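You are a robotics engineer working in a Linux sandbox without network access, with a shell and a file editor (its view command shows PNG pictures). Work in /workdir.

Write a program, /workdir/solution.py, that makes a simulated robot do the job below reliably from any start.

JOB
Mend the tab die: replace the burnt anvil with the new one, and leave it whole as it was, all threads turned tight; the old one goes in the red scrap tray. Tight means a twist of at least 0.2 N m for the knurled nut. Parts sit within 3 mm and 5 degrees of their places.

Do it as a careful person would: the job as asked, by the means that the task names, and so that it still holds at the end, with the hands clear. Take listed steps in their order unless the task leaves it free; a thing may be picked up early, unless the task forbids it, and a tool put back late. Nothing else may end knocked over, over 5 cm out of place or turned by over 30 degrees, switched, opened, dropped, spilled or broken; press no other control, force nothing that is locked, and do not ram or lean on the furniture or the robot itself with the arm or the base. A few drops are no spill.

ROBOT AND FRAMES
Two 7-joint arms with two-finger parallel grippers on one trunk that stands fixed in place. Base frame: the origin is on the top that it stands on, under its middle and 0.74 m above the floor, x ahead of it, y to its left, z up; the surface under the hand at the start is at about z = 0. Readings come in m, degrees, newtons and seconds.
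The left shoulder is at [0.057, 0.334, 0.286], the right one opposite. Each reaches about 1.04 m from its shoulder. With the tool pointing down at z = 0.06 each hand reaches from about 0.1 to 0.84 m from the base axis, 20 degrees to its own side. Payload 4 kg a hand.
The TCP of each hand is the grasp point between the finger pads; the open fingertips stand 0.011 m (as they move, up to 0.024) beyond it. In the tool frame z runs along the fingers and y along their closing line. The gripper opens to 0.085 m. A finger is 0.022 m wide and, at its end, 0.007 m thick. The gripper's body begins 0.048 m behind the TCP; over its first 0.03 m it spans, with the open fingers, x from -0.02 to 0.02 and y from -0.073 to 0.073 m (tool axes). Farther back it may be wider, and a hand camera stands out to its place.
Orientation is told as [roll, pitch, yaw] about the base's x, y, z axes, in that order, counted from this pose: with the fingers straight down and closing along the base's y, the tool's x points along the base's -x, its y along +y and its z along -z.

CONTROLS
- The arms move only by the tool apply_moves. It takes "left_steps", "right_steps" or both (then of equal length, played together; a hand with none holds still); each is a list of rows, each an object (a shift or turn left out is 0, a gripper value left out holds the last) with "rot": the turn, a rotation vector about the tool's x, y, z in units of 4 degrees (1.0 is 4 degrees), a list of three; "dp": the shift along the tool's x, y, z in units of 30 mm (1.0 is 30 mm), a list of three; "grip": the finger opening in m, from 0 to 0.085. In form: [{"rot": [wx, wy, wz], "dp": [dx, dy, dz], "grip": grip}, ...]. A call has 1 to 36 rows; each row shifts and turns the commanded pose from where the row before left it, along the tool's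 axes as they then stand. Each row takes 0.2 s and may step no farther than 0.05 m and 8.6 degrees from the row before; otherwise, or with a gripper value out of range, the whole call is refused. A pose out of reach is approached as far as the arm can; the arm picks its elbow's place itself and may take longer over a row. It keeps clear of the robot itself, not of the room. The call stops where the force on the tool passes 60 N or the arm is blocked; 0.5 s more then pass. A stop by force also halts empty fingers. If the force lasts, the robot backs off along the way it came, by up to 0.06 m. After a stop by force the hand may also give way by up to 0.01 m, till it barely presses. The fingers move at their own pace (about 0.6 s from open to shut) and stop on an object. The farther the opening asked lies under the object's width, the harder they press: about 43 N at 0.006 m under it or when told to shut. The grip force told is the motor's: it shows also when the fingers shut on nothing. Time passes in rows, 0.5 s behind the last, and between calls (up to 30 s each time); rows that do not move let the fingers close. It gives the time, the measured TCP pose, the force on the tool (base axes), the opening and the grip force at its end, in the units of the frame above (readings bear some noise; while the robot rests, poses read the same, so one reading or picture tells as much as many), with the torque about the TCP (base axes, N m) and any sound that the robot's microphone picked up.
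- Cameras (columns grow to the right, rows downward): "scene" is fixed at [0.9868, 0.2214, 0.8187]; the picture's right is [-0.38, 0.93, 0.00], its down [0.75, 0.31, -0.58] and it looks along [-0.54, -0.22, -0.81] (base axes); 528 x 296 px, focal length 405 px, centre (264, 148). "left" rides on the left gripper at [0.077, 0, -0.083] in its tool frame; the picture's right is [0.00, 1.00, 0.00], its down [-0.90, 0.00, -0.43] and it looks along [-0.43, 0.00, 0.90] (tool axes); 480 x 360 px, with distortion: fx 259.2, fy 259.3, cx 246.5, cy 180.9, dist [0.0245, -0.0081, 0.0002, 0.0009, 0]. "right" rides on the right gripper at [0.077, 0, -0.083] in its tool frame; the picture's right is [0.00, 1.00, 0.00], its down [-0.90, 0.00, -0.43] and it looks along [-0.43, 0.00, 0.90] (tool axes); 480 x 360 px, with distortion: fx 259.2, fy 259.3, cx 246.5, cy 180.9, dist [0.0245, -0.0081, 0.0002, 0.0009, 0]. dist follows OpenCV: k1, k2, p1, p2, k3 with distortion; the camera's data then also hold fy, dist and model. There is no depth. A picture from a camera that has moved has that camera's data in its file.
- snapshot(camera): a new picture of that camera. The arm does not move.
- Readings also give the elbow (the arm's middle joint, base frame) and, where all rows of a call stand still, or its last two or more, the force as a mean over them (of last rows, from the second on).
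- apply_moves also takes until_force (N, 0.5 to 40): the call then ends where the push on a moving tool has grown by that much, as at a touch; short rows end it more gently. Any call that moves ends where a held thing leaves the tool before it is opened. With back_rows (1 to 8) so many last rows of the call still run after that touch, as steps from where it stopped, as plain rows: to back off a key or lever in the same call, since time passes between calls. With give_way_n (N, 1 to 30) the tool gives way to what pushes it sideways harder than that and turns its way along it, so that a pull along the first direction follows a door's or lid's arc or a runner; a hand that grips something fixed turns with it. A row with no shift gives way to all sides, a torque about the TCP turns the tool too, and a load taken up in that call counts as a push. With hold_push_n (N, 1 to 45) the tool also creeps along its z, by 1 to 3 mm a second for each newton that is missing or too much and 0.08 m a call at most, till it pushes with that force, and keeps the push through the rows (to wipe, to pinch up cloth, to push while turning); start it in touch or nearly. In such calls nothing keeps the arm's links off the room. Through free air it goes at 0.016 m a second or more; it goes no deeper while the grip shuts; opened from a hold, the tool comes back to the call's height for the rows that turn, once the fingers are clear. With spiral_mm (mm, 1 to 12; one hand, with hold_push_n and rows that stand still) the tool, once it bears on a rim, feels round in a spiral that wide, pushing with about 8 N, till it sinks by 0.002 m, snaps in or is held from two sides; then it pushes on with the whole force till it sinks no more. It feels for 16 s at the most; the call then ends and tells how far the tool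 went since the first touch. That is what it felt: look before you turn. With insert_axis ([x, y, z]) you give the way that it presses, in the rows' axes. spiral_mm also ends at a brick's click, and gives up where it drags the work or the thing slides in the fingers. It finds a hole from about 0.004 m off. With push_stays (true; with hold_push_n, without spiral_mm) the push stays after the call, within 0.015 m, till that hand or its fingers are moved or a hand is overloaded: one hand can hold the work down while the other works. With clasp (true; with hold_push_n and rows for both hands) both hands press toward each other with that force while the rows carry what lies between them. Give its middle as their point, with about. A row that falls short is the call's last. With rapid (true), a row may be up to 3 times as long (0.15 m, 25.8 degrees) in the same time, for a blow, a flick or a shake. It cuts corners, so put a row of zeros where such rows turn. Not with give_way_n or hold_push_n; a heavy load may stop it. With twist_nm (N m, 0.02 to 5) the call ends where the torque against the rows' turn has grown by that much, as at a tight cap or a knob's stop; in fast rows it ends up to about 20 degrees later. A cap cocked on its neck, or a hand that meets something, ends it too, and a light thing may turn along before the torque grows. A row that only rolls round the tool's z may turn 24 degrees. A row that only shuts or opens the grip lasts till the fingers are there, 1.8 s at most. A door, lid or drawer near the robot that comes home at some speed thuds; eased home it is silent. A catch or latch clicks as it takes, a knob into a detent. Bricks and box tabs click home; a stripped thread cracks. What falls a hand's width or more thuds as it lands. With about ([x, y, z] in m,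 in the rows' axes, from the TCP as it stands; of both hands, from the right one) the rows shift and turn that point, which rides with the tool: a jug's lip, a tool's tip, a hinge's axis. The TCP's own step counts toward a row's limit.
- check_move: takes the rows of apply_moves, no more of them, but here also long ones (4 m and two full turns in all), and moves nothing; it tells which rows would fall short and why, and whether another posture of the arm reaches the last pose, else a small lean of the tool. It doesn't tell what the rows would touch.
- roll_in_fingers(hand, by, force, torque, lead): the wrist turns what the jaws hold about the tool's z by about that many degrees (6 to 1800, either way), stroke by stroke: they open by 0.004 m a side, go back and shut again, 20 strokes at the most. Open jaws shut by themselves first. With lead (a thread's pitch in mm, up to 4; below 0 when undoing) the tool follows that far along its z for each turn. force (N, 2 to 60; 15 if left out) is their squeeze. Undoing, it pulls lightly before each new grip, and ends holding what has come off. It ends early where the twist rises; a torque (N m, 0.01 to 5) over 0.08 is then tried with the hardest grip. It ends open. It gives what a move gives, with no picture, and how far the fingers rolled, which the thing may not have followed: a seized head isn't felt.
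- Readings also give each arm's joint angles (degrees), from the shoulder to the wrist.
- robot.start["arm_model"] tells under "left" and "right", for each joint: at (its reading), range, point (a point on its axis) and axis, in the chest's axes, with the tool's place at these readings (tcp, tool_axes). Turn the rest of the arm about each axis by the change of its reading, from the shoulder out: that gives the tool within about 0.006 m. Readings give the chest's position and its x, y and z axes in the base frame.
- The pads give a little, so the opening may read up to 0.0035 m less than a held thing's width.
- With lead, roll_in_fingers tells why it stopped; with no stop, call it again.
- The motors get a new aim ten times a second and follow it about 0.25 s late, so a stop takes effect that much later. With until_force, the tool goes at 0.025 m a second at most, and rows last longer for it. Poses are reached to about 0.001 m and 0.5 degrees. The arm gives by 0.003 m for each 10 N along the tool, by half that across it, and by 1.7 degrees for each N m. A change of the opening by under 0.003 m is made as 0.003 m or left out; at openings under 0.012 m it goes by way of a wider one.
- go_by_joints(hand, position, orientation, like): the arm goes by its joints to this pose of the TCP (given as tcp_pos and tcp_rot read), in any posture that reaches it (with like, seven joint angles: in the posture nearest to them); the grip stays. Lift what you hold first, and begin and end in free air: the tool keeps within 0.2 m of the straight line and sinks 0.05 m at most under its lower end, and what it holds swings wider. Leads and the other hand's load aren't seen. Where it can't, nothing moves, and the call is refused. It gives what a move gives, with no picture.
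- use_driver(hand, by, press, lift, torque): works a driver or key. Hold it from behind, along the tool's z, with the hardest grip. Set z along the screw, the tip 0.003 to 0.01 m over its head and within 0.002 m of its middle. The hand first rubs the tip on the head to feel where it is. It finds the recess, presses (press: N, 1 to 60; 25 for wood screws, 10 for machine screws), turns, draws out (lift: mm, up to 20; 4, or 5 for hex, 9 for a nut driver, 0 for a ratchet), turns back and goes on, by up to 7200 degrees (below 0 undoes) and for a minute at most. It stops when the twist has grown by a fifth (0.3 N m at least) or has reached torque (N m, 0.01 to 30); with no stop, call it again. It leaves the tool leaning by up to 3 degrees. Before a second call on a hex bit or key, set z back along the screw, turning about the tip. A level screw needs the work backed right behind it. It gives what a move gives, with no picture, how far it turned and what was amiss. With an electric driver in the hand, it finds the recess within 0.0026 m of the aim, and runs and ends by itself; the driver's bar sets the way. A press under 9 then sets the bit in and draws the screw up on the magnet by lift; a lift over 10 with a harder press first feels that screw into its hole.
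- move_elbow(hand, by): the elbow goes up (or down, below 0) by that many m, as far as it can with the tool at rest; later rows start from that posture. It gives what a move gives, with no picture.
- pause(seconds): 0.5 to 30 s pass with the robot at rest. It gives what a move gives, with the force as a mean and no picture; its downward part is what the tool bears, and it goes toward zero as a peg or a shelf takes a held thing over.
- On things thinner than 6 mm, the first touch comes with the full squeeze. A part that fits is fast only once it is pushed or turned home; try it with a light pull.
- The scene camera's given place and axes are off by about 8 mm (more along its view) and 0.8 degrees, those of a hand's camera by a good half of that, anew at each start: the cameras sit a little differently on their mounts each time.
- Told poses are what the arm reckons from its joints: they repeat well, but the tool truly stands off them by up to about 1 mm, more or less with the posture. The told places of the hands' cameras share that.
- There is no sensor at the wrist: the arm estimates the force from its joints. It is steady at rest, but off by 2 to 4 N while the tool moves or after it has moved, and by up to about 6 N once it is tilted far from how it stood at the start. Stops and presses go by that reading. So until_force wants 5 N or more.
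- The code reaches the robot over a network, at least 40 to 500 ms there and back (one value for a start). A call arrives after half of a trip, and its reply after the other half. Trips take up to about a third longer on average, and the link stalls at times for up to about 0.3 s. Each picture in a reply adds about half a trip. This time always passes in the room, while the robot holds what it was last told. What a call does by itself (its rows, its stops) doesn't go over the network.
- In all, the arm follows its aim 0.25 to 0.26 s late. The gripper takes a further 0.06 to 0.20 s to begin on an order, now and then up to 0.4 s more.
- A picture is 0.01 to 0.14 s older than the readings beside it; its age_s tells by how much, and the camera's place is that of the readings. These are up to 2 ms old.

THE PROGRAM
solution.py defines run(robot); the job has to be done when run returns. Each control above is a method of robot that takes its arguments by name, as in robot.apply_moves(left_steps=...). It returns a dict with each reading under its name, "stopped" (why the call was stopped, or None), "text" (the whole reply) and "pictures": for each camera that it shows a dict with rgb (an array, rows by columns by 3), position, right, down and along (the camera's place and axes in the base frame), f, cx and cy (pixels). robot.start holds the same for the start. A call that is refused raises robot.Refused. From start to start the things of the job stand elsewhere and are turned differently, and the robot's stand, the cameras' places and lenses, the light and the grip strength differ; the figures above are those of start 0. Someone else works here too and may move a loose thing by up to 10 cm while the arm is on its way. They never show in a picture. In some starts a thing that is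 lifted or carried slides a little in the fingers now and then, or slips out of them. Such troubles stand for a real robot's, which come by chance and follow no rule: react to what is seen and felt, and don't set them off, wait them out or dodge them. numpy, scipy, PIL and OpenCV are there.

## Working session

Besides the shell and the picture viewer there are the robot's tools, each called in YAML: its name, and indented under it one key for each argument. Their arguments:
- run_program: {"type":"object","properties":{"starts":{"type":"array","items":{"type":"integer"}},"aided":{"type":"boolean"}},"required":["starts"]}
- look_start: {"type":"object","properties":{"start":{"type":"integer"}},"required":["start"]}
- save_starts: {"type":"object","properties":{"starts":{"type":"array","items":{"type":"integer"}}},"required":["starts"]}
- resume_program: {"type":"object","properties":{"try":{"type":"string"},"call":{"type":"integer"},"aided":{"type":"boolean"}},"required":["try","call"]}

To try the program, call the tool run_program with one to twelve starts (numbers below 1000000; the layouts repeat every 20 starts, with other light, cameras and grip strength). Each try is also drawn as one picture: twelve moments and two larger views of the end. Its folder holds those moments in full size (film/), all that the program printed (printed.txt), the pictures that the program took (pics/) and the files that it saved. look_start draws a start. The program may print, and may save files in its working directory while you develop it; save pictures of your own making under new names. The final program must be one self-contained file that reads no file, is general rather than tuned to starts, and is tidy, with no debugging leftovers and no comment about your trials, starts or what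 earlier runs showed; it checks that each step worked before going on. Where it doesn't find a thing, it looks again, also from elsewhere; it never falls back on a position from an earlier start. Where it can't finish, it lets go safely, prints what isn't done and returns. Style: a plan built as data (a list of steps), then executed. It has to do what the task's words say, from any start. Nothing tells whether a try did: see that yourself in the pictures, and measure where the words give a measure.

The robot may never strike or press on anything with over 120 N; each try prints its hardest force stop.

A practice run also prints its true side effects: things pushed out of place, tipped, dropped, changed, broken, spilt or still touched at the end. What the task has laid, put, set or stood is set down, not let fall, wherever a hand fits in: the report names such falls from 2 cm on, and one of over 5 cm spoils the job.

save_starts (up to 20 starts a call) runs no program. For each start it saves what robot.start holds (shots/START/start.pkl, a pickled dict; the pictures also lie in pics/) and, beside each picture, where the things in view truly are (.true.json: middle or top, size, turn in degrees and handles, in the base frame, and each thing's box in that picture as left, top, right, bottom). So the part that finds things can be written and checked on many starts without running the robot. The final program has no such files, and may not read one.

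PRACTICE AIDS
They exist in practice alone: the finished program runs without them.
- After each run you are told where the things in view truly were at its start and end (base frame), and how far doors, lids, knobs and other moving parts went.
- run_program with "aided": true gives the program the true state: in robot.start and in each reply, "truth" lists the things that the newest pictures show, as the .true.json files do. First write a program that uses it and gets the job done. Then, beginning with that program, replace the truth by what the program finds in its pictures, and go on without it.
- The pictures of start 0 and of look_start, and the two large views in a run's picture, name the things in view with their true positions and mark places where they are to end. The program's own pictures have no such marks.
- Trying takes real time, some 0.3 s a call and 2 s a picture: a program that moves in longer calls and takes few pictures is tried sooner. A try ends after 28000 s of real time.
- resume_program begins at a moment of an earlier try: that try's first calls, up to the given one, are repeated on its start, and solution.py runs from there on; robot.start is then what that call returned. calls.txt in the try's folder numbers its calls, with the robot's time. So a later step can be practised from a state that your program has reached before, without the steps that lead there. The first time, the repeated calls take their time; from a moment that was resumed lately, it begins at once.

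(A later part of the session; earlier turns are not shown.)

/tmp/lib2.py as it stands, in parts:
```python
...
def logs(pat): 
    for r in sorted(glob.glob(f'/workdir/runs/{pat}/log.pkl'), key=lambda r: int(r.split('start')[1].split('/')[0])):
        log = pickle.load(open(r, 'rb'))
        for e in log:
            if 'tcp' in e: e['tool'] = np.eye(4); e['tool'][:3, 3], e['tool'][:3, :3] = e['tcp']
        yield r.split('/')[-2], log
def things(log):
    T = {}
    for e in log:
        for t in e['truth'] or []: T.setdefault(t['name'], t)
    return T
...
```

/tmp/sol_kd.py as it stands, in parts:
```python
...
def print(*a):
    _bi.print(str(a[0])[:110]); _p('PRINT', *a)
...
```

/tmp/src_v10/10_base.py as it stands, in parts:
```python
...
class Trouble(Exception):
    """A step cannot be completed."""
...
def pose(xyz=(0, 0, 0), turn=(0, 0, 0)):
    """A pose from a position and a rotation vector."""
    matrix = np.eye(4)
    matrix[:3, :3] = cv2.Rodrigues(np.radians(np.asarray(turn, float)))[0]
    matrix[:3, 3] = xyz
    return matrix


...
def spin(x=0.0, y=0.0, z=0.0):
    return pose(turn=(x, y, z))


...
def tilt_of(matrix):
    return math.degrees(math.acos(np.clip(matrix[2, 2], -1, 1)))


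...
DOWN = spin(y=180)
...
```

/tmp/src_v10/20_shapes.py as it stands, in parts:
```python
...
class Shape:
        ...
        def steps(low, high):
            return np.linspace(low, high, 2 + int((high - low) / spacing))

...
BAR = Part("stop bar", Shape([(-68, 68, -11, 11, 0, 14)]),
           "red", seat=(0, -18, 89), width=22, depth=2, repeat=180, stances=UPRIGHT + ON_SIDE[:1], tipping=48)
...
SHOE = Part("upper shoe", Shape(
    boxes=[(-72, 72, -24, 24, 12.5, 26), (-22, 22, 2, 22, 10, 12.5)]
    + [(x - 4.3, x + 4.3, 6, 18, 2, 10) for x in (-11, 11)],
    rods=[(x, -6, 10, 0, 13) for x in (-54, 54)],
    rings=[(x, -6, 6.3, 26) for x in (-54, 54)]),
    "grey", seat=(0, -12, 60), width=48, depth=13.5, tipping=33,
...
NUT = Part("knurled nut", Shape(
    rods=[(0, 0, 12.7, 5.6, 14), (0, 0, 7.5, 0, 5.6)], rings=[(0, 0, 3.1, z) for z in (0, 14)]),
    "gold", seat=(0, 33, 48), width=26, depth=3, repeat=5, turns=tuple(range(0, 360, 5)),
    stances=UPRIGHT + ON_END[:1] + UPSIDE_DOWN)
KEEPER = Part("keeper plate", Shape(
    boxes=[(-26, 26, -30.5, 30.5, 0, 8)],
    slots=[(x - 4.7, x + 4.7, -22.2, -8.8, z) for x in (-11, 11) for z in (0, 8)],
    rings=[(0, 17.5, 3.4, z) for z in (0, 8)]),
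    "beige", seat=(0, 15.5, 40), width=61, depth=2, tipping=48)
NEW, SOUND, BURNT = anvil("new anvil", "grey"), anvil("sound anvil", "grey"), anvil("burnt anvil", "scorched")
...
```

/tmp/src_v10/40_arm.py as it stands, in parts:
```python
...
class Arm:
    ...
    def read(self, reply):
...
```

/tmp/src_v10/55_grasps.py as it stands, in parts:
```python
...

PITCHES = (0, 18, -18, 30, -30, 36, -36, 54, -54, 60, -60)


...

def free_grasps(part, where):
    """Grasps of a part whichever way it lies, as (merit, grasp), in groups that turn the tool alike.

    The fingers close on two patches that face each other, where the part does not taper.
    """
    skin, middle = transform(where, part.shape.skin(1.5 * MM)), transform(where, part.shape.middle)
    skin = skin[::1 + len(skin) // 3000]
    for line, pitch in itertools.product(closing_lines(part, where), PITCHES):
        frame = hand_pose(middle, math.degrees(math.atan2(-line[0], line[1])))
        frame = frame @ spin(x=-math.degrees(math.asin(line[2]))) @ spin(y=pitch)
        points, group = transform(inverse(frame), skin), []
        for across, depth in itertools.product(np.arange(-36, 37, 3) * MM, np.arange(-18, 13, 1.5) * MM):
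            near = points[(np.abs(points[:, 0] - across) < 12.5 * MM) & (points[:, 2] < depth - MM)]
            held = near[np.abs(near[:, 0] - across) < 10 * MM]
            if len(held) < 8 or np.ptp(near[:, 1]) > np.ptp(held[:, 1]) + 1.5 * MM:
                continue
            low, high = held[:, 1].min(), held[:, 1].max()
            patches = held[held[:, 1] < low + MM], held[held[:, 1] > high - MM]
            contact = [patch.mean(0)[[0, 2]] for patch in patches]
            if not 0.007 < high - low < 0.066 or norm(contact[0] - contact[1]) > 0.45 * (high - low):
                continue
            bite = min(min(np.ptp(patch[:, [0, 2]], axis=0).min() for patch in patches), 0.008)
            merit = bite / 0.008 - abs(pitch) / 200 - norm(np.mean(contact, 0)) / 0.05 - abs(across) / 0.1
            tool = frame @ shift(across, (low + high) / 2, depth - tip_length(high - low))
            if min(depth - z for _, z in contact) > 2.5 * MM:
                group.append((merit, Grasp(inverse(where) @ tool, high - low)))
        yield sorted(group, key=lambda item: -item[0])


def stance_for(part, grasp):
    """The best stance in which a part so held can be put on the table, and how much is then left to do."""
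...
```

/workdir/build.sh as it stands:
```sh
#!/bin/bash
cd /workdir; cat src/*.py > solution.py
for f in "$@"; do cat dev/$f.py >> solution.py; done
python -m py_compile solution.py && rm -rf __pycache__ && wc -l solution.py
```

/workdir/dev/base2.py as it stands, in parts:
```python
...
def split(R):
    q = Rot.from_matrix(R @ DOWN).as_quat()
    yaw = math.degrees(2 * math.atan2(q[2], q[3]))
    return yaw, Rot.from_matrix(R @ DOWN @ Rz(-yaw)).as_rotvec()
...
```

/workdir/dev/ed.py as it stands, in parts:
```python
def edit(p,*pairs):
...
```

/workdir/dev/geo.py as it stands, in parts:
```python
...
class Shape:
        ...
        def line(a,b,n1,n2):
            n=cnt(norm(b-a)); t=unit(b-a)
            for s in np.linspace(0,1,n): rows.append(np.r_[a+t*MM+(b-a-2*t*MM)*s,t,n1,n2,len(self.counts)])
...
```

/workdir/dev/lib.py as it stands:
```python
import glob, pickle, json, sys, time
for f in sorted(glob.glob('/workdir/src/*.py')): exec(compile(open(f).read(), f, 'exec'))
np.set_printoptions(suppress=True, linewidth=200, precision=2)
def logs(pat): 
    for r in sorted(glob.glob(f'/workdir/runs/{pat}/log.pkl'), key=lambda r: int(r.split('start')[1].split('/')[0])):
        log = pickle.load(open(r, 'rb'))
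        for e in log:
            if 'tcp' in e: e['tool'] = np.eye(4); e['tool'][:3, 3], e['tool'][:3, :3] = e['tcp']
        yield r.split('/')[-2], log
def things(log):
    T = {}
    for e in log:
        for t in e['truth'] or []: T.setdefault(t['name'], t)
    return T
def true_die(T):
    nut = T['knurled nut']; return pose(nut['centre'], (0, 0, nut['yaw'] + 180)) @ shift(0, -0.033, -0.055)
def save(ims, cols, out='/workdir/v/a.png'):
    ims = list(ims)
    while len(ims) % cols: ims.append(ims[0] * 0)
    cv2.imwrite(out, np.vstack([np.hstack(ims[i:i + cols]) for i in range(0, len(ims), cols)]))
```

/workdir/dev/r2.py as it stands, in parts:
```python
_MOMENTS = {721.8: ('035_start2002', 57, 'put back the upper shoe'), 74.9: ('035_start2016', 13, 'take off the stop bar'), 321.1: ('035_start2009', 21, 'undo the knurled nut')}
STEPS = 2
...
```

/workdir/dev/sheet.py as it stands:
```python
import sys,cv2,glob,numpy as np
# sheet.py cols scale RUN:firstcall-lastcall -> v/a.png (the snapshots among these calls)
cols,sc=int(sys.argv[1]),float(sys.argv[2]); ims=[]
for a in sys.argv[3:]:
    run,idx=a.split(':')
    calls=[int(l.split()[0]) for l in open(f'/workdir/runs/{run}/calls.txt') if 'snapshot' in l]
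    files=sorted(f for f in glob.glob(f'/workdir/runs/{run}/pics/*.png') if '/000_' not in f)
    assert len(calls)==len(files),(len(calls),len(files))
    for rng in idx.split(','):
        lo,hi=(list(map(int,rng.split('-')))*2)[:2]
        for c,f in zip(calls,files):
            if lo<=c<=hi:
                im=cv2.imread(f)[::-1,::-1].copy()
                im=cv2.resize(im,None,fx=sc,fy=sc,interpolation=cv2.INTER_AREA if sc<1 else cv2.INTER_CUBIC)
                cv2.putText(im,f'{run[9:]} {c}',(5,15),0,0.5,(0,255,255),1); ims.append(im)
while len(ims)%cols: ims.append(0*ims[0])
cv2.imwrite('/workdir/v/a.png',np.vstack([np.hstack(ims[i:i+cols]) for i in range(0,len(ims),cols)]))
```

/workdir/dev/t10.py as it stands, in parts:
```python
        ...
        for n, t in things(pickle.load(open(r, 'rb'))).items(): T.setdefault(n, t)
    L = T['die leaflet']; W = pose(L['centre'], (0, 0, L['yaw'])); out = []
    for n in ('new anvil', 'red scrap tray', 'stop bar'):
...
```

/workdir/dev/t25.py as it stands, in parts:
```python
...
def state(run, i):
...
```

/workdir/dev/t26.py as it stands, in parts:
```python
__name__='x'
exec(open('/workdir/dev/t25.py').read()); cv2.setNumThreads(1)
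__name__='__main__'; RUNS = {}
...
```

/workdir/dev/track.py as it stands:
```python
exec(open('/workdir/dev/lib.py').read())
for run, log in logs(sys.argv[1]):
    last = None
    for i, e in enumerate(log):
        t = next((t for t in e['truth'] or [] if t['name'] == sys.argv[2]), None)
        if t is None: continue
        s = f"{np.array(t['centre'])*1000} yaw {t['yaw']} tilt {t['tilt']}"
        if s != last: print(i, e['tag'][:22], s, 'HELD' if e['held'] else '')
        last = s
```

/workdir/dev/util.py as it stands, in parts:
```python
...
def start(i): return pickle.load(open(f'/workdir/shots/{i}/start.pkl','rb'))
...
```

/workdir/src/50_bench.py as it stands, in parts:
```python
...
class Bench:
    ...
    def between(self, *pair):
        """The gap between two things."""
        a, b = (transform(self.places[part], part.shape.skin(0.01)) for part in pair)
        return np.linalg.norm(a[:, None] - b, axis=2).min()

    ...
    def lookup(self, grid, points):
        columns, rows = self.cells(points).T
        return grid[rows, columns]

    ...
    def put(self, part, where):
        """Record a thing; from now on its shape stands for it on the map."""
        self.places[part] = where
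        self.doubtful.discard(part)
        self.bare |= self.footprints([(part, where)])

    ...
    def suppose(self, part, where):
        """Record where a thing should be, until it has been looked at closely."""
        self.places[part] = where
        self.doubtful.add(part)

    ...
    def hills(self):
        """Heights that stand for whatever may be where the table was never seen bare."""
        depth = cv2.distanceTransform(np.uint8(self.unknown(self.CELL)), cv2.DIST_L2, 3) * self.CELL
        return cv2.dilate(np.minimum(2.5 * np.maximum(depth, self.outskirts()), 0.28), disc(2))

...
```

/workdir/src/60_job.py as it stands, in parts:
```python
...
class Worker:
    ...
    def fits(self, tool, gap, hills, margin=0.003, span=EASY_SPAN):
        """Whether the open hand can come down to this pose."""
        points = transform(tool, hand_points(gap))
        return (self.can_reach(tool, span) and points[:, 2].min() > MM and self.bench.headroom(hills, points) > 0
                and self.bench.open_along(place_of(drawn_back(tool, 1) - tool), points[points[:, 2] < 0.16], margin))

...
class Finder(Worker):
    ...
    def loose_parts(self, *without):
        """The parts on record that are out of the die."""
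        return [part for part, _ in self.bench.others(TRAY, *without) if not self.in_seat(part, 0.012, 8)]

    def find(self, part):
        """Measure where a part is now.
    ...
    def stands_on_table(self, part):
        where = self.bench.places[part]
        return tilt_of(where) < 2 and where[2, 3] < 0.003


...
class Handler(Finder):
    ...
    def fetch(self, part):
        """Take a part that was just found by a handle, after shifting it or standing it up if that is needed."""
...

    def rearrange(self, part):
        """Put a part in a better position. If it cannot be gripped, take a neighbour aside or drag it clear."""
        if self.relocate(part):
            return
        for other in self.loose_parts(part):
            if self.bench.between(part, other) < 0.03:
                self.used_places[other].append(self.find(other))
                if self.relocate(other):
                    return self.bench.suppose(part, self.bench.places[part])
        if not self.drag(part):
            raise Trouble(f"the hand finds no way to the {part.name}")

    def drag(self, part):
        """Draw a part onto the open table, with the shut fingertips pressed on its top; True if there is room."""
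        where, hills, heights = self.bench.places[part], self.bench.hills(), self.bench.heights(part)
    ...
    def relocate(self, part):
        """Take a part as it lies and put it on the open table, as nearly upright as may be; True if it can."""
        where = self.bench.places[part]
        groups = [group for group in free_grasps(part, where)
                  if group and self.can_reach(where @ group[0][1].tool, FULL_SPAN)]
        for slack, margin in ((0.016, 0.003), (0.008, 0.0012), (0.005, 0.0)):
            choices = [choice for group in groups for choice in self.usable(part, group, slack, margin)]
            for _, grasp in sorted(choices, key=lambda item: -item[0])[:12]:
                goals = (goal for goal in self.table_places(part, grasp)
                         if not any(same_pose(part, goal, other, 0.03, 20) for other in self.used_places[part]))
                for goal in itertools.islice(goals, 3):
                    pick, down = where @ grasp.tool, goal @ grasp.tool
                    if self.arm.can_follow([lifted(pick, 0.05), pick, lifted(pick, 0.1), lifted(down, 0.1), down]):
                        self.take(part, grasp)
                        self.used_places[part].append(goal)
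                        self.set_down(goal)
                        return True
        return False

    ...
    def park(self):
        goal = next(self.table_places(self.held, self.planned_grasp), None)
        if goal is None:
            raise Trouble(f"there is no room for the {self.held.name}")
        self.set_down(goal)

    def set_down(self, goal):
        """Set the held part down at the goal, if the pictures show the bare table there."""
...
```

```bash
cd /workdir && cat > /tmp/e.py <<'EOF'
exec(open('/workdir/dev/ed.py').read())
edit('src/60_job.py',
(('''    def rearrange(self, part):''', '''        where = self.bench.places[part]
        groups'''),
'''    def rearrange(self, part):
        """Put a part in a better position. If the hand finds no way to it, take a neighbour aside."""
        if any(self.relocate(part, roll) for roll in ROLLS):
            return
        for other in self.loose_parts(part):
            if self.bench.between(part, other) < 0.03:
                self.used_places[other].append(self.find(other))
                if self.relocate(other, 0):
                    return self.bench.suppose(part, self.bench.places[part])
        raise Trouble(f"the hand finds no way to the {part.name}")

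    def relocate(self, part, roll):
        """Take a part as it lies and put it on the open table, as nearly upright as may be; True if it can."""
'''),
('free_grasps(part, where)\n', 'free_grasps(part, where, roll)\n'))
edit('src/55_grasps.py',
('''PITCHES = (0, 18, -18, 30, -30, 36, -36, 54, -54, 60, -60)
''', '''PITCHES = (0, 18, -18, 30, -30, 36, -36, 54, -54, 60, -60)      # leans of the hand about its closing line
ROLLS = (0, 10, -10, 18, -18)                                   # leans across it, where room is short
'''),
('def free_grasps(part, where):', 'def free_grasps(part, where, roll):'),
('spin(x=-math.degrees(math.asin(line[2])))', 'spin(x=roll - math.degrees(math.asin(line[2])))'))
EOF
python /tmp/e.py; cat > /tmp/t.py <<'EOF'
__name__='x'
exec(open('/workdir/dev/t25.py').read())
log = next(logs('053_start3021'))[1]
print(things(log)['die leaflet'])
i = min(i for i, e in enumerate(log) if (e['tag'] or '').startswith('put back the upper'))
for part in (SHOE, BAR):
  for y in (-0.14, -0.15, -0.155, -0.162, -0.17, -0.178):
    job, log = state('053_start3021', i)
    if part is SHOE and y == -0.14:
        print('parked', job.bench.places[SHOE][:3,3]); h = job.bench.hills(); print([(yy, round(float(job.bench.lookup(h, np.array([[0.514, yy]]))[0]),3)) for yy in np.arange(-0.17,-0.26,-0.01).round(3).tolist()])
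    if part is BAR: del job.bench.places[SHOE]; y -= 0.013
    job.bench.put(part, pose((0.514, y, 0), (0, 0, -2))); steps = []
    def take(p, g): job.w = job.bench.places.pop(p); job.p = p; t = job.w @ g.tool; steps.append((round(tilt_of(t @ DOWN)), round(math.degrees(math.asin(t[2,1]))), round(g.width*1000), round(g.slack*1000)))
    def down(goal): job.bench.put(job.p, goal)
    job.take = take; job.set_down = down; job.find = lambda p: job.bench.places[p]; t0 = time.process_time()
    try: job.fetch(part); ok = True
    except Trouble: ok = False
    print(part.name, y, ok, steps, round(time.process_time() - t0))
EOF
python /tmp/t.py
```

```text
{'name': 'die leaflet', 'centre': [0.592, -0.294, 0.133], 'size': [0.42, 0.193, 0.265], 'yaw': 179.0, 'tilt': 0, 'foot_top_z': [0.0, 0.265]}
parked [ 0.5  -0.07  0.  ]
[(-0.17, 0.0), (-0.18, 0.0), (-0.19, 0.0), (-0.2, 0.02), (-0.21, 0.04), (-0.22, 0.065), (-0.23, 0.09), (-0.24, 0.115), (-0.25, 0.14)]
upper shoe -0.14 True [(0, 0, 48, 16)] 0
upper shoe -0.15 True [(0, 0, 48, 16), (0, 0, 48, 16)] 3
upper shoe -0.155 True [(21, -10, 50, 16), (0, 0, 48, 16)] 8
upper shoe -0.162 True [(10, -10, 49, 16), (0, 0, 48, 16)] 8
upper shoe -0.17 True [(25, -18, 50, 16), (0, 0, 48, 16)] 19
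upper shoe -0.178 True [(25, -18, 50, 16), (0, 0, 48, 16)] 21
stop bar -0.15300000000000002 True [(0, 0, 22, 16), (0, 0, 22, 16)] 2
stop bar -0.163 True [(21, -10, 23, 16), (0, 0, 22, 16)] 7
stop bar -0.168 True [(10, -10, 23, 8), (0, 0, 22, 16)] 10
stop bar -0.17500000000000002 False [(18, -18, 24, 5), (18, 0, 25, 16), (36, 0, 25, 16), (30, 0, 25, 16), (30, 0, 25, 16), (30, 0, 25, 16)] 40
stop bar -0.18300000000000002 False [] 25
stop bar -0.191 False [] 22
```

```bash
cd /workdir && cat > dev/n3.py <<'EOF'

# ---- practice of leant grasps (not part of the final program) ----
def _rolled(job, part, roll):
    if job.held: job.park()
    a = job.find(part); ok = job.relocate(part, roll); b = job.bench.places[part]; c = job.find(part)
    _bi.print(part.name, roll, ok, 'off', ((c - b)[:2, 3] * 1000).round(), 'tilt', round(tilt_of(b)), round(tilt_of(c)))
def _near(job, part, y):
    if job.held: job.park()
    where = job.find(part); goal = pose((0.514, y, 0)); hills = job.bench.hills()
    for roll in (10, -10, 18, -18):
        for group in free_grasps(part, where, roll):
            for merit, grasp in group[:30]:
                if stance_for(part, grasp)[1] == 0 and job.fits(goal @ grasp.tool, grasp.opening, hills) and job.fits(where @ grasp.tool, grasp.opening, hills):
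                    job.take(part, grasp); job.set_down(goal); _bi.print('put near with', roll); return
    _bi.print('no way there')
_run0 = run
def run(robot):
    global PLAN
    t = next(t for t in robot.start['truth'] if t['name'] == 'new anvil')
    if abs(t['centre'][0] - 0.587) > 0.002:
        PLAN = PLAN[:7] + [('rolled', _rolled, p, r) for r in (10, -18) for p in (SHOE, BAR, NUT, KEEPER, NEW)]
    else:
        PLAN = PLAN[:5] + [('near', _near, SHOE, -0.160), PLAN[13], PLAN[4], ('near', _near, BAR, -0.166), PLAN[13], PLAN[14]]
    _run0(robot)
EOF
./build.sh hooks n3; python - <<'EOF'
exec(open('/workdir/dev/lib.py').read())
print([(i,p[0]) for i,p in enumerate(PLAN) if i in (4,13,14)])
EOF
```

```text
1894 solution.py
[(4, 'take off the upper shoe'), (13, 'put back the upper shoe'), (14, 'press the stop bar home')]
```

run_program:
  starts: [2621,2627]
  aided: true

```text
start 2621: the program ran to its end; ended at 359 s after 167 calls; force stops 0; side effects: none; picture: runs/054_start2621/film.png
truly, at the start (base frame, m): anvil middle [0.511, 0.075, 0.038], turned -180.0 degrees; new anvil middle [0.587, 0.003, 0.014], turned 86.0 degrees; keeper plate middle [0.5, 0.091, 0.044], turned -180.0 degrees; upper die shoe middle [0.5, 0.063, 0.073], turned -180.0 degrees; knurled nut middle [0.5, 0.108, 0.055], turned -180.0 degrees; stop bar middle [0.5, 0.057, 0.096], turned 180.0 degrees; burnt anvil middle [0.489, 0.075, 0.038], turned -180.0 degrees; red scrap tray top [0.715, 0.02, 0.004], turned -177.0 degrees; die leaflet middle [0.592, -0.294, 0.133], turned 179.0 degrees; anvil holder middle [0.35, -0.015, 0.005], turned 180.0 degrees; scrap tray middle [0.715, 0.02, 0.015], turned -177.0 degrees
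truly, at the end (base frame, m): new anvil middle [0.587, 0.003, 0.014], turned 86.0 degrees; keeper plate middle [0.5, 0.091, 0.044], turned -180.0 degrees; upper die shoe middle [0.5, 0.063, 0.073], turned -180.0 degrees; knurled nut middle [0.5, 0.108, 0.055], turned -180.0 degrees; stop bar middle [0.5, 0.057, 0.096], turned 180.0 degrees; red scrap tray top [0.715, 0.02, 0.004], turned -177.0 degrees; anvil holder middle [0.35, -0.015, 0.005], turned 180.0 degrees; scrap tray middle [0.715, 0.02, 0.015], turned -177.0 degrees; die leaflet middle [0.592, -0.294, 0.133], turned 179.0 degrees
put near with -10
no way there
The die is mended.

start 2627: the program ran to its end; ended at 681 s after 265 calls; force stops 0; side effects: none; picture: runs/054_start2627/film.png
truly, at the start (base frame, m): new anvil middle [0.537, 0.209, 0.014], turned -6.0 degrees; keeper plate middle [0.6, 0.091, 0.044], turned -180.0 degrees; upper die shoe middle [0.6, 0.063, 0.073], turned -180.0 degrees; knurled nut middle [0.6, 0.108, 0.055], turned -180.0 degrees; stop bar middle [0.6, 0.057, 0.096], turned 180.0 degrees; red scrap tray top [0.815, 0.02, 0.004], turned -177.0 degrees; anvil holder middle [0.45, -0.015, 0.005], turned 180.0 degrees; die leaflet middle [0.641, -0.211, 0.133], turned -179.0 degrees
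truly, at the end (base frame, m): anvil middle [0.611, 0.075, 0.038], turned -180.0 degrees; new anvil middle [0.54, -0.061, 0.014], turned 0.0 degrees; keeper plate middle [0.391, 0.09, 0.004], turned 179.0 degrees; upper die shoe middle [0.615, 0.21, 0.013], turned 180.0 degrees; knurled nut middle [0.6, -0.029, 0.007], turned 164.0 degrees; stop bar middle [0.441, 0.262, 0.007], turned -45.0 degrees; burnt anvil middle [0.589, 0.075, 0.038], turned -180.0 degrees; red scrap tray top [0.815, 0.02, 0.004], turned -177.0 degrees; anvil holder middle [0.45, -0.015, 0.005], turned 180.0 degrees; die leaflet middle [0.641, -0.211, 0.133], turned -179.0 degrees; scrap tray middle [0.815, 0.02, 0.015], turned -177.0 degrees
upper shoe 10 True off [ 0. -0.] tilt 0 0
rolled: the stop bar is no longer where it was
stop bar 10 True off [ 2. -0.] tilt 0 0
knurled nut 10 True off [-1.  1.] tilt 0 0
keeper plate 10 False off [-0.  0.] tilt 0 0
new anvil 10 True off [2. 0.] tilt 0 0
upper shoe -18 True off [-0. -0.] tilt 0 0
stop bar -18 True off [3. 3.] tilt 48 0
knurled nut -18 False off [ 0. -0.] tilt 0 0
keeper plate -18 False off [-0. -0.] tilt 0 0
new anvil -18 True off [-0. -1.] tilt 0 0
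The die is mended.
```

```bash
cd /workdir && python dev/track.py 054_start2627 'stop bar' | cut -c1-150 | head -12; python dev/track.py 035_start2013 'new anvil' | cut -c1-150 | head -5; grep -n PRINT runs/035_start2013/out.txt | head -4; python dev/track.py 047_start2403 'upper die shoe' | cut -c1-150 | head; python dev/sheet.py 3 0.7 052_start3048:195-222
```

```text
0 find the die [600.  57.  96.] yaw 180.0 tilt 0 
13 take off the stop bar [600. -45.  31.] yaw -180.0 tilt 0 HELD
14 take off the stop bar [600. -45.   7.] yaw -180.0 tilt 0 
32 rolled [654. -85.   7.] yaw 179.0 tilt 0 
40 rolled [432. 251.  31.] yaw -45.0 tilt 1 HELD
41 rolled [436. 255.   7.] yaw -45.0 tilt 0 
58 rolled [424. 245.  38.] yaw -45.0 tilt 48 HELD
59 rolled [441. 262.   7.] yaw -45.0 tilt 0 
0 find the die [519. 304.  14.] yaw 6.0 tilt 0 
24 take off the upper sho [501. 305.  14.] yaw 89.0 tilt 0 HELD
57 set the new anvil in i [343. 521.  39.] yaw 45.0 tilt 0 HELD
58 set the new anvil in i [344. 521.  14.] yaw 45.0 tilt 0 
60 set the new anvil in i [469. 363.  66.] yaw 45.0 tilt 1 HELD
83:PRINT take off the upper shoe: the upper shoe slipped out of the fingers
240:PRINT put the burnt anvil in the scrap tray: the burnt anvil slipped out of the fingers
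524:PRINT The die is mended.
0 find the die [550.  63.  73.] yaw -180.0 tilt 0 
21 take off the upper sho [535. 210.  39.] yaw -180.0 tilt 1 HELD
22 take off the upper sho [535. 210.  13.] yaw -180.0 tilt 0 
45 grab [512. 272.  13.] yaw -180.0 tilt 0 
95 grab [514. 279.  13.] yaw 167.0 tilt 0 HELD
```

```bash
cd /workdir && ./build.sh && cp -r src /tmp/src_v11 && cp solution.py /tmp/solution_v11.py && awk 'length>120' solution.py; diff /tmp/solution_v10.py solution.py; python - <<'EOF'
import ast,re
s=open('/workdir/solution.py').read(); t=ast.parse(s)
names=[n.name for n in ast.walk(t) if isinstance(n,(ast.FunctionDef,ast.ClassDef))]+[x.id for n in t.body if isinstance(n,ast.Assign) for tt in n.targets for x in ast.walk(tt) if isinstance(x,ast.Name)]
print([n for n in names if len(re.findall(r'\b'+n+r'\b',s))<2])
print(re.findall(r'(?i)truth|aided|debug|trial|pickle|open\(|drag',s))
EOF
```

```text
1805 solution.py
943a944,948
>     def between(self, *pair):
>         """The gap between two things."""
>         a, b = (transform(self.places[part], part.shape.skin(0.01)) for part in pair)
>         return np.linalg.norm(a[:, None] - b, axis=2).min()
> 
1045c1050,1051
< PITCHES = (0, 18, -18, 30, -30, 36, -36, 54, -54, 60, -60)
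---
> PITCHES = (0, 18, -18, 30, -30, 36, -36, 54, -54, 60, -60)      # leans of the hand about its closing line
> ROLLS = (0, 10, -10, 18, -18)                                   # leans across it, where room is short
1075c1081
< def free_grasps(part, where):
---
> def free_grasps(part, where, roll):
1084c1090
<         frame = frame @ spin(x=-math.degrees(math.asin(line[2]))) @ spin(y=pitch)
---
>         frame = frame @ spin(x=roll - math.degrees(math.asin(line[2]))) @ spin(y=pitch)
1468,1472c1474,1475
<         """Put a part in a better position or, if the hand finds no way to it, take a neighbour aside."""
<         def middle(thing):
<             return transform(self.bench.places[thing], thing.shape.middle)
< 
<         if self.relocate(part):
---
>         """Put a part in a better position. If the hand finds no way to it, take a neighbour aside."""
>         if any(self.relocate(part, roll) for roll in ROLLS):
1474,1475c1477,1478
<         for other in sorted(self.loose_parts(part), key=lambda other: norm(middle(other) - middle(part))):
<             if norm(middle(other) - middle(part)) < 0.11:
---
>         for other in self.loose_parts(part):
>             if self.bench.between(part, other) < 0.03:
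1477c1480
<                 if self.relocate(other):
---
>                 if self.relocate(other, 0):
1481c1484
<     def relocate(self, part):
---
>     def relocate(self, part, roll):
1484c1487
<         groups = [group for group in free_grasps(part, where)
---
>         groups = [group for group in free_grasps(part, where, roll)
['run']
[]
```

run_program:
  starts: [4101,4103,4104,4106,4108,4109,4110,4112,4113,4115,4117,4118]

```text
start 4101: the program ran to its end; ended at 838 s after 264 calls; force stops 0; side effects: none; picture: runs/055_start4101/film.png
truly, at the start (base frame, m): new anvil middle [0.587, 0.003, 0.014], turned 86.0 degrees; keeper plate middle [0.5, 0.091, 0.044], turned -180.0 degrees; upper die shoe middle [0.5, 0.063, 0.073], turned -180.0 degrees; knurled nut middle [0.5, 0.108, 0.055], turned -180.0 degrees; stop bar middle [0.5, 0.057, 0.096], turned 180.0 degrees; red scrap tray top [0.715, 0.02, 0.004], turned -177.0 degrees; anvil holder middle [0.35, -0.015, 0.005], turned 180.0 degrees; die leaflet middle [0.592, -0.294, 0.133], turned 179.0 degrees
truly, at the end (base frame, m): keeper plate middle [0.5, 0.091, 0.044], turned -180.0 degrees; upper die shoe middle [0.5, 0.063, 0.073], turned -180.0 degrees; knurled nut middle [0.5, 0.108, 0.055], turned -75.0 degrees; stop bar middle [0.5, 0.057, 0.096], turned -180.0 degrees; burnt anvil middle [0.717, 0.02, 0.018], turned 154.0 degrees; red scrap tray top [0.715, 0.02, 0.004], turned -177.0 degrees; anvil holder middle [0.35, -0.015, 0.005], turned 180.0 degrees; scrap tray middle [0.715, 0.02, 0.015], turned -177.0 degrees; die leaflet middle [0.592, -0.294, 0.133], turned 179.0 degrees
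The die is mended.

start 4103: the program ran to its end; ended at 784 s after 263 calls; force stops 0; side effects: none; picture: runs/055_start4103/film.png
truly, at the start (base frame, m): new anvil middle [0.474, -0.117, 0.014], turned 171.0 degrees; keeper plate middle [0.55, 0.091, 0.044], turned -180.0 degrees; upper die shoe middle [0.55, 0.063, 0.073], turned -180.0 degrees; knurled nut middle [0.55, 0.108, 0.055], turned -180.0 degrees; stop bar middle [0.55, 0.057, 0.096], turned 180.0 degrees; red scrap tray top [0.765, 0.02, 0.004], turned -177.0 degrees; die leaflet middle [0.524, -0.276, 0.133], turned 174.0 degrees; anvil holder middle [0.4, -0.015, 0.005], turned 180.0 degrees
truly, at the end (base frame, m): keeper plate middle [0.55, 0.09, 0.044], turned -180.0 degrees; upper die shoe middle [0.55, 0.063, 0.073], turned 180.0 degrees; knurled nut middle [0.55, 0.108, 0.055], turned -86.0 degrees; stop bar middle [0.55, 0.057, 0.096], turned 180.0 degrees; burnt anvil middle [0.767, 0.017, 0.018], turned 155.0 degrees; red scrap tray top [0.765, 0.02, 0.004], turned -177.0 degrees; anvil holder middle [0.4, -0.015, 0.005], turned 180.0 degrees; scrap tray middle [0.765, 0.02, 0.015], turned -177.0 degrees; die leaflet middle [0.524, -0.276, 0.133], turned 174.0 degrees
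The die is mended.

start 4104: the program ran to its end; ended at 877 s after 295 calls; force stops 0; side effects: none; picture: runs/055_start4104/film.png
truly, at the start (base frame, m): anvil middle [0.511, 0.025, 0.038], turned -180.0 degrees; new anvil middle [0.42, -0.092, 0.007], turned 163.0 degrees; keeper plate middle [0.5, 0.041, 0.044], turned -180.0 degrees; upper die shoe middle [0.5, 0.013, 0.073], turned -180.0 degrees; knurled nut middle [0.5, 0.058, 0.055], turned -180.0 degrees; stop bar middle [0.5, 0.007, 0.096], turned 180.0 degrees; burnt anvil middle [0.489, 0.025, 0.038], turned -180.0 degrees; red scrap tray top [0.715, -0.03, 0.004], turned -177.0 degrees; die leaflet middle [0.51, -0.277, 0.133], turned 179.0 degrees; anvil holder middle [0.467, -0.128, 0.005], turned 168.0 degrees; scrap tray middle [0.715, -0.03, 0.015], turned -177.0 degrees
truly, at the end (base frame, m): keeper plate middle [0.501, 0.041, 0.044], turned -180.0 degrees; upper die shoe middle [0.5, 0.013, 0.073], turned 180.0 degrees; knurled nut middle [0.5, 0.058, 0.055], turned -59.0 degrees; stop bar middle [0.5, 0.007, 0.096], turned 180.0 degrees; burnt anvil middle [0.706, -0.024, 0.018], turned 116.0 degrees; red scrap tray top [0.715, -0.03, 0.004], turned -177.0 degrees; anvil holder middle [0.467, -0.128, 0.005], turned 168.0 degrees; scrap tray middle [0.715, -0.03, 0.015], turned -177.0 degrees; die leaflet middle [0.51, -0.277, 0.133], turned 179.0 degrees
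set the new anvil in its pocket: the new anvil is no longer where it was
The die is mended.

start 4106: the program ran to its end; ended at 912 s after 263 calls; force stops 0; side effects: none; picture: runs/055_start4106/film.png
truly, at the start (base frame, m): anvil middle [0.511, 0.025, 0.038], turned -180.0 degrees; new anvil middle [0.503, -0.114, 0.014], turned 77.0 degrees; keeper plate middle [0.5, 0.041, 0.044], turned -180.0 degrees; upper die shoe middle [0.5, 0.013, 0.073], turned -180.0 degrees; knurled nut middle [0.5, 0.058, 0.055], turned -180.0 degrees; stop bar middle [0.5, 0.007, 0.096], turned 180.0 degrees; burnt anvil middle [0.489, 0.025, 0.038], turned -180.0 degrees; red scrap tray top [0.715, -0.03, 0.004], turned -177.0 degrees; die leaflet middle [0.54, -0.299, 0.133], turned 174.0 degrees; anvil holder middle [0.35, -0.065, 0.005], turned 180.0 degrees; scrap tray middle [0.715, -0.03, 0.015], turned -177.0 degrees
truly, at the end (base frame, m): keeper plate middle [0.5, 0.04, 0.044], turned 180.0 degrees; upper die shoe middle [0.5, 0.013, 0.073], turned 180.0 degrees; knurled nut middle [0.5, 0.058, 0.055], turned -62.0 degrees; stop bar middle [0.5, 0.007, 0.096], turned 180.0 degrees; burnt anvil middle [0.706, -0.028, 0.018], turned 115.0 degrees; red scrap tray top [0.715, -0.03, 0.004], turned -177.0 degrees; anvil holder middle [0.35, -0.065, 0.005], turned 180.0 degrees; scrap tray middle [0.715, -0.03, 0.015], turned -177.0 degrees; die leaflet middle [0.54, -0.299, 0.133], turned 174.0 degrees
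The die is mended.

start 4108: the program ran to its end; ended at 822 s after 278 calls; force stops 0; side effects: none; picture: runs/055_start4108/film.png
truly, at the start (base frame, m): anvil middle [0.379, 0.273, 0.038], turned -135.0 degrees; new anvil middle [0.468, 0.262, 0.014], turned -96.0 degrees; keeper plate middle [0.36, 0.276, 0.044], turned -135.0 degrees; upper die shoe middle [0.38, 0.257, 0.073], turned -135.0 degrees; knurled nut middle [0.348, 0.288, 0.055], turned -135.0 degrees; stop bar middle [0.384, 0.252, 0.096], turned -135.0 degrees; burnt anvil middle [0.364, 0.257, 0.038], turned -135.0 degrees; red scrap tray top [0.562, 0.378, 0.004], turned -132.0 degrees; die leaflet middle [0.582, -0.001, 0.133], turned -119.0 degrees; anvil holder middle [0.329, 0.095, 0.005], turned -135.0 degrees
truly, at the end (base frame, m): keeper plate middle [0.36, 0.275, 0.044], turned -135.0 degrees; upper die shoe middle [0.38, 0.256, 0.073], turned -135.0 degrees; knurled nut middle [0.348, 0.288, 0.055], turned -20.0 degrees; stop bar middle [0.384, 0.252, 0.096], turned -135.0 degrees; burnt anvil middle [0.561, 0.376, 0.018], turned -176.0 degrees; red scrap tray top [0.562, 0.378, 0.004], turned -132.0 degrees; anvil holder middle [0.329, 0.095, 0.005], turned -135.0 degrees; scrap tray middle [0.562, 0.378, 0.015], turned -132.0 degrees; die leaflet middle [0.582, -0.001, 0.133], turned -119.0 degrees
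The die is mended.

start 4109: the program ran to its end; ended at 800 s after 264 calls; force stops 0; side effects: none; picture: runs/055_start4109/film.png
truly, at the start (base frame, m): new anvil middle [0.418, 0.131, 0.014], turned 145.0 degrees; keeper plate middle [0.325, 0.241, 0.044], turned -135.0 degrees; upper die shoe middle [0.344, 0.221, 0.073], turned -135.0 degrees; knurled nut middle [0.313, 0.253, 0.055], turned -135.0 degrees; stop bar middle [0.349, 0.217, 0.096], turned -135.0 degrees; red scrap tray top [0.527, 0.343, 0.004], turned -132.0 degrees; die leaflet middle [0.529, -0.07, 0.133], turned -143.0 degrees; scrap tray middle [0.527, 0.343, 0.015], turned -132.0 degrees; anvil holder middle [0.293, 0.06, 0.005], turned -135.0 degrees; yellow plug middle [0.659, 0.58, 0.007], turned 135.0 degrees; black plug middle [0.681, 0.532, 0.007], turned 135.0 degrees; red plug middle [0.714, 0.494, 0.007], turned 135.0 degrees; blue plug middle [0.76, 0.47, 0.007], turned 135.0 degrees
truly, at the end (base frame, m): keeper plate middle [0.326, 0.241, 0.044], turned -135.0 degrees; upper die shoe middle [0.345, 0.221, 0.073], turned -135.0 degrees; knurled nut middle [0.313, 0.253, 0.055], turned 4.0 degrees; stop bar middle [0.349, 0.217, 0.096], turned -135.0 degrees; burnt anvil middle [0.527, 0.34, 0.018], turned -179.0 degrees; red scrap tray top [0.527, 0.343, 0.004], turned -132.0 degrees; anvil holder middle [0.293, 0.06, 0.005], turned -135.0 degrees; scrap tray middle [0.527, 0.343, 0.015], turned -132.0 degrees; die leaflet middle [0.529, -0.07, 0.133], turned -143.0 degrees
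take off the stop bar: the stop bar slipped out of the fingers
The die is mended.

start 4110: the program ran to its end; ended at 871 s after 294 calls; force stops 0; side effects: none; picture: runs/055_start4110/film.png
truly, at the start (base frame, m): new anvil middle [0.713, 0.061, 0.01], turned -27.0 degrees; keeper plate middle [0.6, 0.041, 0.044], turned -180.0 degrees; upper die shoe middle [0.6, 0.013, 0.073], turned -180.0 degrees; knurled nut middle [0.6, 0.058, 0.055], turned -180.0 degrees; stop bar middle [0.6, 0.007, 0.096], turned 180.0 degrees; red scrap tray top [0.815, -0.03, 0.004], turned -177.0 degrees; die leaflet middle [0.506, -0.271, 0.133], turned 177.0 degrees; anvil holder middle [0.45, -0.065, 0.005], turned 180.0 degrees
truly, at the end (base frame, m): keeper plate middle [0.6, 0.04, 0.044], turned 180.0 degrees; upper die shoe middle [0.6, 0.013, 0.073], turned -180.0 degrees; knurled nut middle [0.6, 0.058, 0.055], turned -74.0 degrees; stop bar middle [0.6, 0.007, 0.096], turned 180.0 degrees; burnt anvil middle [0.819, -0.032, 0.018], turned 120.0 degrees; red scrap tray top [0.815, -0.03, 0.004], turned -177.0 degrees; anvil holder middle [0.45, -0.065, 0.005], turned 180.0 degrees; scrap tray middle [0.815, -0.03, 0.015], turned -177.0 degrees; die leaflet middle [0.506, -0.271, 0.133], turned 177.0 degrees
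The die is mended.

start 4112: the program ran to its end; ended at 1170 s after 408 calls; force stops 0; side effects: none; picture: runs/055_start4112/film.png
truly, at the start (base frame, m): anvil middle [0.511, 0.025, 0.038], turned -180.0 degrees; new anvil middle [0.413, -0.051, 0.014], turned -46.0 degrees; keeper plate middle [0.5, 0.041, 0.044], turned -180.0 degrees; upper die shoe middle [0.5, 0.013, 0.073], turned -180.0 degrees; knurled nut middle [0.5, 0.058, 0.055], turned -180.0 degrees; stop bar middle [0.5, 0.007, 0.096], turned 180.0 degrees; burnt anvil middle [0.489, 0.025, 0.038], turned -180.0 degrees; red scrap tray top [0.537, -0.079, 0.004], turned -170.0 degrees; die leaflet middle [0.407, -0.267, 0.133], turned -176.0 degrees; scrap tray middle [0.537, -0.079, 0.015], turned -170.0 degrees; anvil holder middle [0.35, -0.065, 0.005], turned 180.0 degrees
truly, at the end (base frame, m): keeper plate middle [0.5, 0.04, 0.044], turned 180.0 degrees; upper die shoe middle [0.5, 0.013, 0.073], turned -180.0 degrees; knurled nut middle [0.5, 0.058, 0.055], turned -99.0 degrees; stop bar middle [0.5, 0.007, 0.096], turned -180.0 degrees; burnt anvil middle [0.536, -0.079, 0.018], turned 139.0 degrees; red scrap tray top [0.537, -0.079, 0.004], turned -170.0 degrees; scrap tray middle [0.537, -0.079, 0.015], turned -170.0 degrees; anvil holder middle [0.35, -0.065, 0.005], turned 180.0 degrees; die leaflet middle [0.407, -0.267, 0.133], turned -176.0 degrees
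set the new anvil in its pocket: the new anvil slipped out of the fingers
turn the knurled nut tight: the knurled nut slipped out of the fingers
turn the knurled nut tight: the knurled nut slipped out of the fingers
The die is mended.

start 4113: the program ran to its end; ended at 882 s after 265 calls; force stops 0; side effects: none; picture: runs/055_start4113/film.png
truly, at the start (base frame, m): anvil middle [0.485, 0.379, 0.038], turned -135.0 degrees; new anvil middle [0.519, 0.304, 0.014], turned 6.0 degrees; keeper plate middle [0.466, 0.382, 0.044], turned -135.0 degrees; upper die shoe middle [0.486, 0.363, 0.073], turned -135.0 degrees; knurled nut middle [0.454, 0.394, 0.055], turned -135.0 degrees; stop bar middle [0.49, 0.358, 0.096], turned -135.0 degrees; burnt anvil middle [0.47, 0.364, 0.038], turned -135.0 degrees; red scrap tray top [0.668, 0.484, 0.004], turned -132.0 degrees; anvil holder middle [0.435, 0.201, 0.005], turned -135.0 degrees
truly, at the end (base frame, m): keeper plate middle [0.466, 0.382, 0.044], turned -135.0 degrees; upper die shoe middle [0.486, 0.363, 0.073], turned -135.0 degrees; knurled nut middle [0.454, 0.394, 0.055], turned -42.0 degrees; stop bar middle [0.49, 0.358, 0.096], turned -135.0 degrees; burnt anvil middle [0.671, 0.485, 0.018], turned -166.0 degrees; red scrap tray top [0.668, 0.484, 0.004], turned -132.0 degrees; anvil holder middle [0.435, 0.201, 0.005], turned -135.0 degrees; scrap tray middle [0.668, 0.484, 0.015], turned -132.0 degrees; die leaflet middle [0.753, 0.211, 0.133], turned -142.0 degrees
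The die is mended.

start 4115: the program ran to its end; ended at 955 s after 304 calls; force stops 0; side effects: none; picture: runs/055_start4115/film.png
truly, at the start (base frame, m): new anvil middle [0.573, -0.071, 0.014], turned -10.0 degrees; keeper plate middle [0.6, 0.041, 0.044], turned -180.0 degrees; upper die shoe middle [0.6, 0.013, 0.073], turned -180.0 degrees; knurled nut middle [0.6, 0.058, 0.055], turned -180.0 degrees; stop bar middle [0.6, 0.007, 0.096], turned 180.0 degrees; red scrap tray top [0.815, -0.03, 0.004], turned -177.0 degrees; die leaflet middle [0.613, -0.325, 0.133], turned -178.0 degrees; anvil holder middle [0.45, -0.065, 0.005], turned 180.0 degrees
truly, at the end (base frame, m): keeper plate middle [0.599, 0.04, 0.044], turned -179.0 degrees; upper die shoe middle [0.6, 0.013, 0.073], turned 180.0 degrees; knurled nut middle [0.6, 0.058, 0.055], turned -176.0 degrees; stop bar middle [0.6, 0.007, 0.096], turned -180.0 degrees; burnt anvil middle [0.817, -0.033, 0.018], turned 123.0 degrees; red scrap tray top [0.815, -0.03, 0.004], turned -177.0 degrees; anvil holder middle [0.45, -0.065, 0.005], turned 180.0 degrees; scrap tray middle [0.815, -0.03, 0.015], turned -177.0 degrees; die leaflet middle [0.613, -0.325, 0.133], turned -178.0 degrees
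take off the stop bar: the stop bar slipped out of the fingers
turn the knurled nut tight: the nut is not between the fingers
turn the knurled nut tight: the knurled nut is no longer where it was
The die is mended.

start 4117: the program ran to its end; ended at 830 s after 263 calls; force stops 0; side effects: none; picture: runs/055_start4117/film.png
truly, at the start (base frame, m): anvil middle [0.511, 0.025, 0.038], turned -180.0 degrees; new anvil middle [0.428, -0.167, 0.014], turned -157.0 degrees; keeper plate middle [0.5, 0.041, 0.044], turned -180.0 degrees; upper die shoe middle [0.5, 0.013, 0.073], turned -180.0 degrees; knurled nut middle [0.5, 0.058, 0.055], turned -180.0 degrees; stop bar middle [0.5, 0.007, 0.096], turned 180.0 degrees; burnt anvil middle [0.489, 0.025, 0.038], turned -180.0 degrees; red scrap tray top [0.501, 0.134, 0.004], turned 165.0 degrees; anvil holder middle [0.35, -0.065, 0.005], turned 180.0 degrees; die leaflet middle [0.531, -0.347, 0.133], turned 179.0 degrees; scrap tray middle [0.501, 0.134, 0.015], turned 165.0 degrees
truly, at the end (base frame, m): keeper plate middle [0.501, 0.04, 0.044], turned 180.0 degrees; upper die shoe middle [0.5, 0.013, 0.073], turned 180.0 degrees; knurled nut middle [0.5, 0.058, 0.055], turned -69.0 degrees; stop bar middle [0.5, 0.007, 0.096], turned -180.0 degrees; burnt anvil middle [0.499, 0.133, 0.018], turned 155.0 degrees; red scrap tray top [0.501, 0.134, 0.004], turned 165.0 degrees; scrap tray middle [0.501, 0.134, 0.015], turned 165.0 degrees; anvil holder middle [0.35, -0.065, 0.005], turned 180.0 degrees; die leaflet middle [0.531, -0.347, 0.133], turned 179.0 degrees
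The die is mended.

start 4118: the program ran to its end; ended at 850 s after 279 calls; force stops 0; side effects: none; picture: runs/055_start4118/film.png
truly, at the start (base frame, m): anvil middle [0.561, 0.075, 0.038], turned -180.0 degrees; new anvil middle [0.598, -0.016, 0.014], turned 39.0 degrees; keeper plate middle [0.55, 0.091, 0.044], turned -180.0 degrees; upper die shoe middle [0.55, 0.063, 0.073], turned -180.0 degrees; knurled nut middle [0.55, 0.108, 0.055], turned -180.0 degrees; stop bar middle [0.55, 0.057, 0.096], turned 180.0 degrees; burnt anvil middle [0.539, 0.075, 0.038], turned -180.0 degrees; red scrap tray top [0.765, 0.02, 0.004], turned -177.0 degrees; die leaflet middle [0.448, -0.24, 0.133], turned 177.0 degrees; anvil holder middle [0.4, -0.015, 0.005], turned 180.0 degrees
truly, at the end (base frame, m): keeper plate middle [0.55, 0.09, 0.044], turned -180.0 degrees; upper die shoe middle [0.55, 0.063, 0.073], turned -180.0 degrees; knurled nut middle [0.55, 0.108, 0.055], turned -64.0 degrees; stop bar middle [0.55, 0.057, 0.096], turned 180.0 degrees; burnt anvil middle [0.767, 0.019, 0.018], turned 156.0 degrees; red scrap tray top [0.765, 0.02, 0.004], turned -177.0 degrees; anvil holder middle [0.4, -0.015, 0.005], turned 180.0 degrees; scrap tray middle [0.765, 0.02, 0.015], turned -177.0 degrees; die leaflet middle [0.448, -0.24, 0.133], turned 177.0 degrees
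put back the upper shoe: the upper shoe is no longer where it was
The die is mended.
```

```bash
cd /workdir && python - <<'EOF'
import cv2, numpy as np, glob
ims=[]
for s in (4101,4103,4104,4106,4108,4109,4110,4112,4113,4115,4117,4118):
    run=f'/workdir/runs/055_start{s}'
    L=[l.split() for l in open(run+'/calls.txt')]
    snaps=[int(l[0]) for l in L if l[-1]=='snapshot']; last=max(int(l[0]) for l in L if l[-1]=='roll_in_fingers')
    files=sorted(f for f in glob.glob(run+'/pics/*.png') if '/000_' not in f)
    k=[i for i,c in enumerate(snaps) if c>last][0]
    im=cv2.imread(files[k])[::-1,::-1].copy()[70:250,130:370]
    im=cv2.resize(im,None,fx=1.5,fy=1.5,interpolation=cv2.INTER_CUBIC)
    cv2.putText(im,str(s),(5,18),0,0.6,(0,255,255),2); ims.append(im)
cv2.imwrite('/workdir/v/b.png',np.vstack([np.hstack(ims[i:i+4]) for i in range(0,12,4)]))
EOF
awk '$1>=196 && $1<=262' runs/055_start4115/calls.txt | awk '{printf "%s:%s ", $1, substr($4,1,4)}'; python dev/sheet.py 4 0.7 055_start4115:200-236
```

```text
196:appl 197:appl 198:appl 199:snap 200:appl 201:snap 202:appl 203:snap 204:appl 205:snap 206:appl 207:appl 208:appl 209:snap 210:appl 211:snap 212:appl 213:snap 214:appl 215:snap 216:appl 217:snap 218:appl 219:snap 220:appl 221:snap 222:appl 223:appl 224:appl 225:appl 226:appl 227:snap 228:appl 229:appl 230:appl 231:snap 232:appl 233:roll 234:appl 235:roll 236:appl 237:roll 238:appl 239:roll 240:appl 241:roll 242:appl 243:roll 244:appl 245:roll 246:appl 247:roll 248:appl 249:roll 250:appl 251:roll 252:appl 253:appl 254:snap 255:appl 256:snap 257:appl 258:snap 259:appl 260:snap 261:appl 262:snap 
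```

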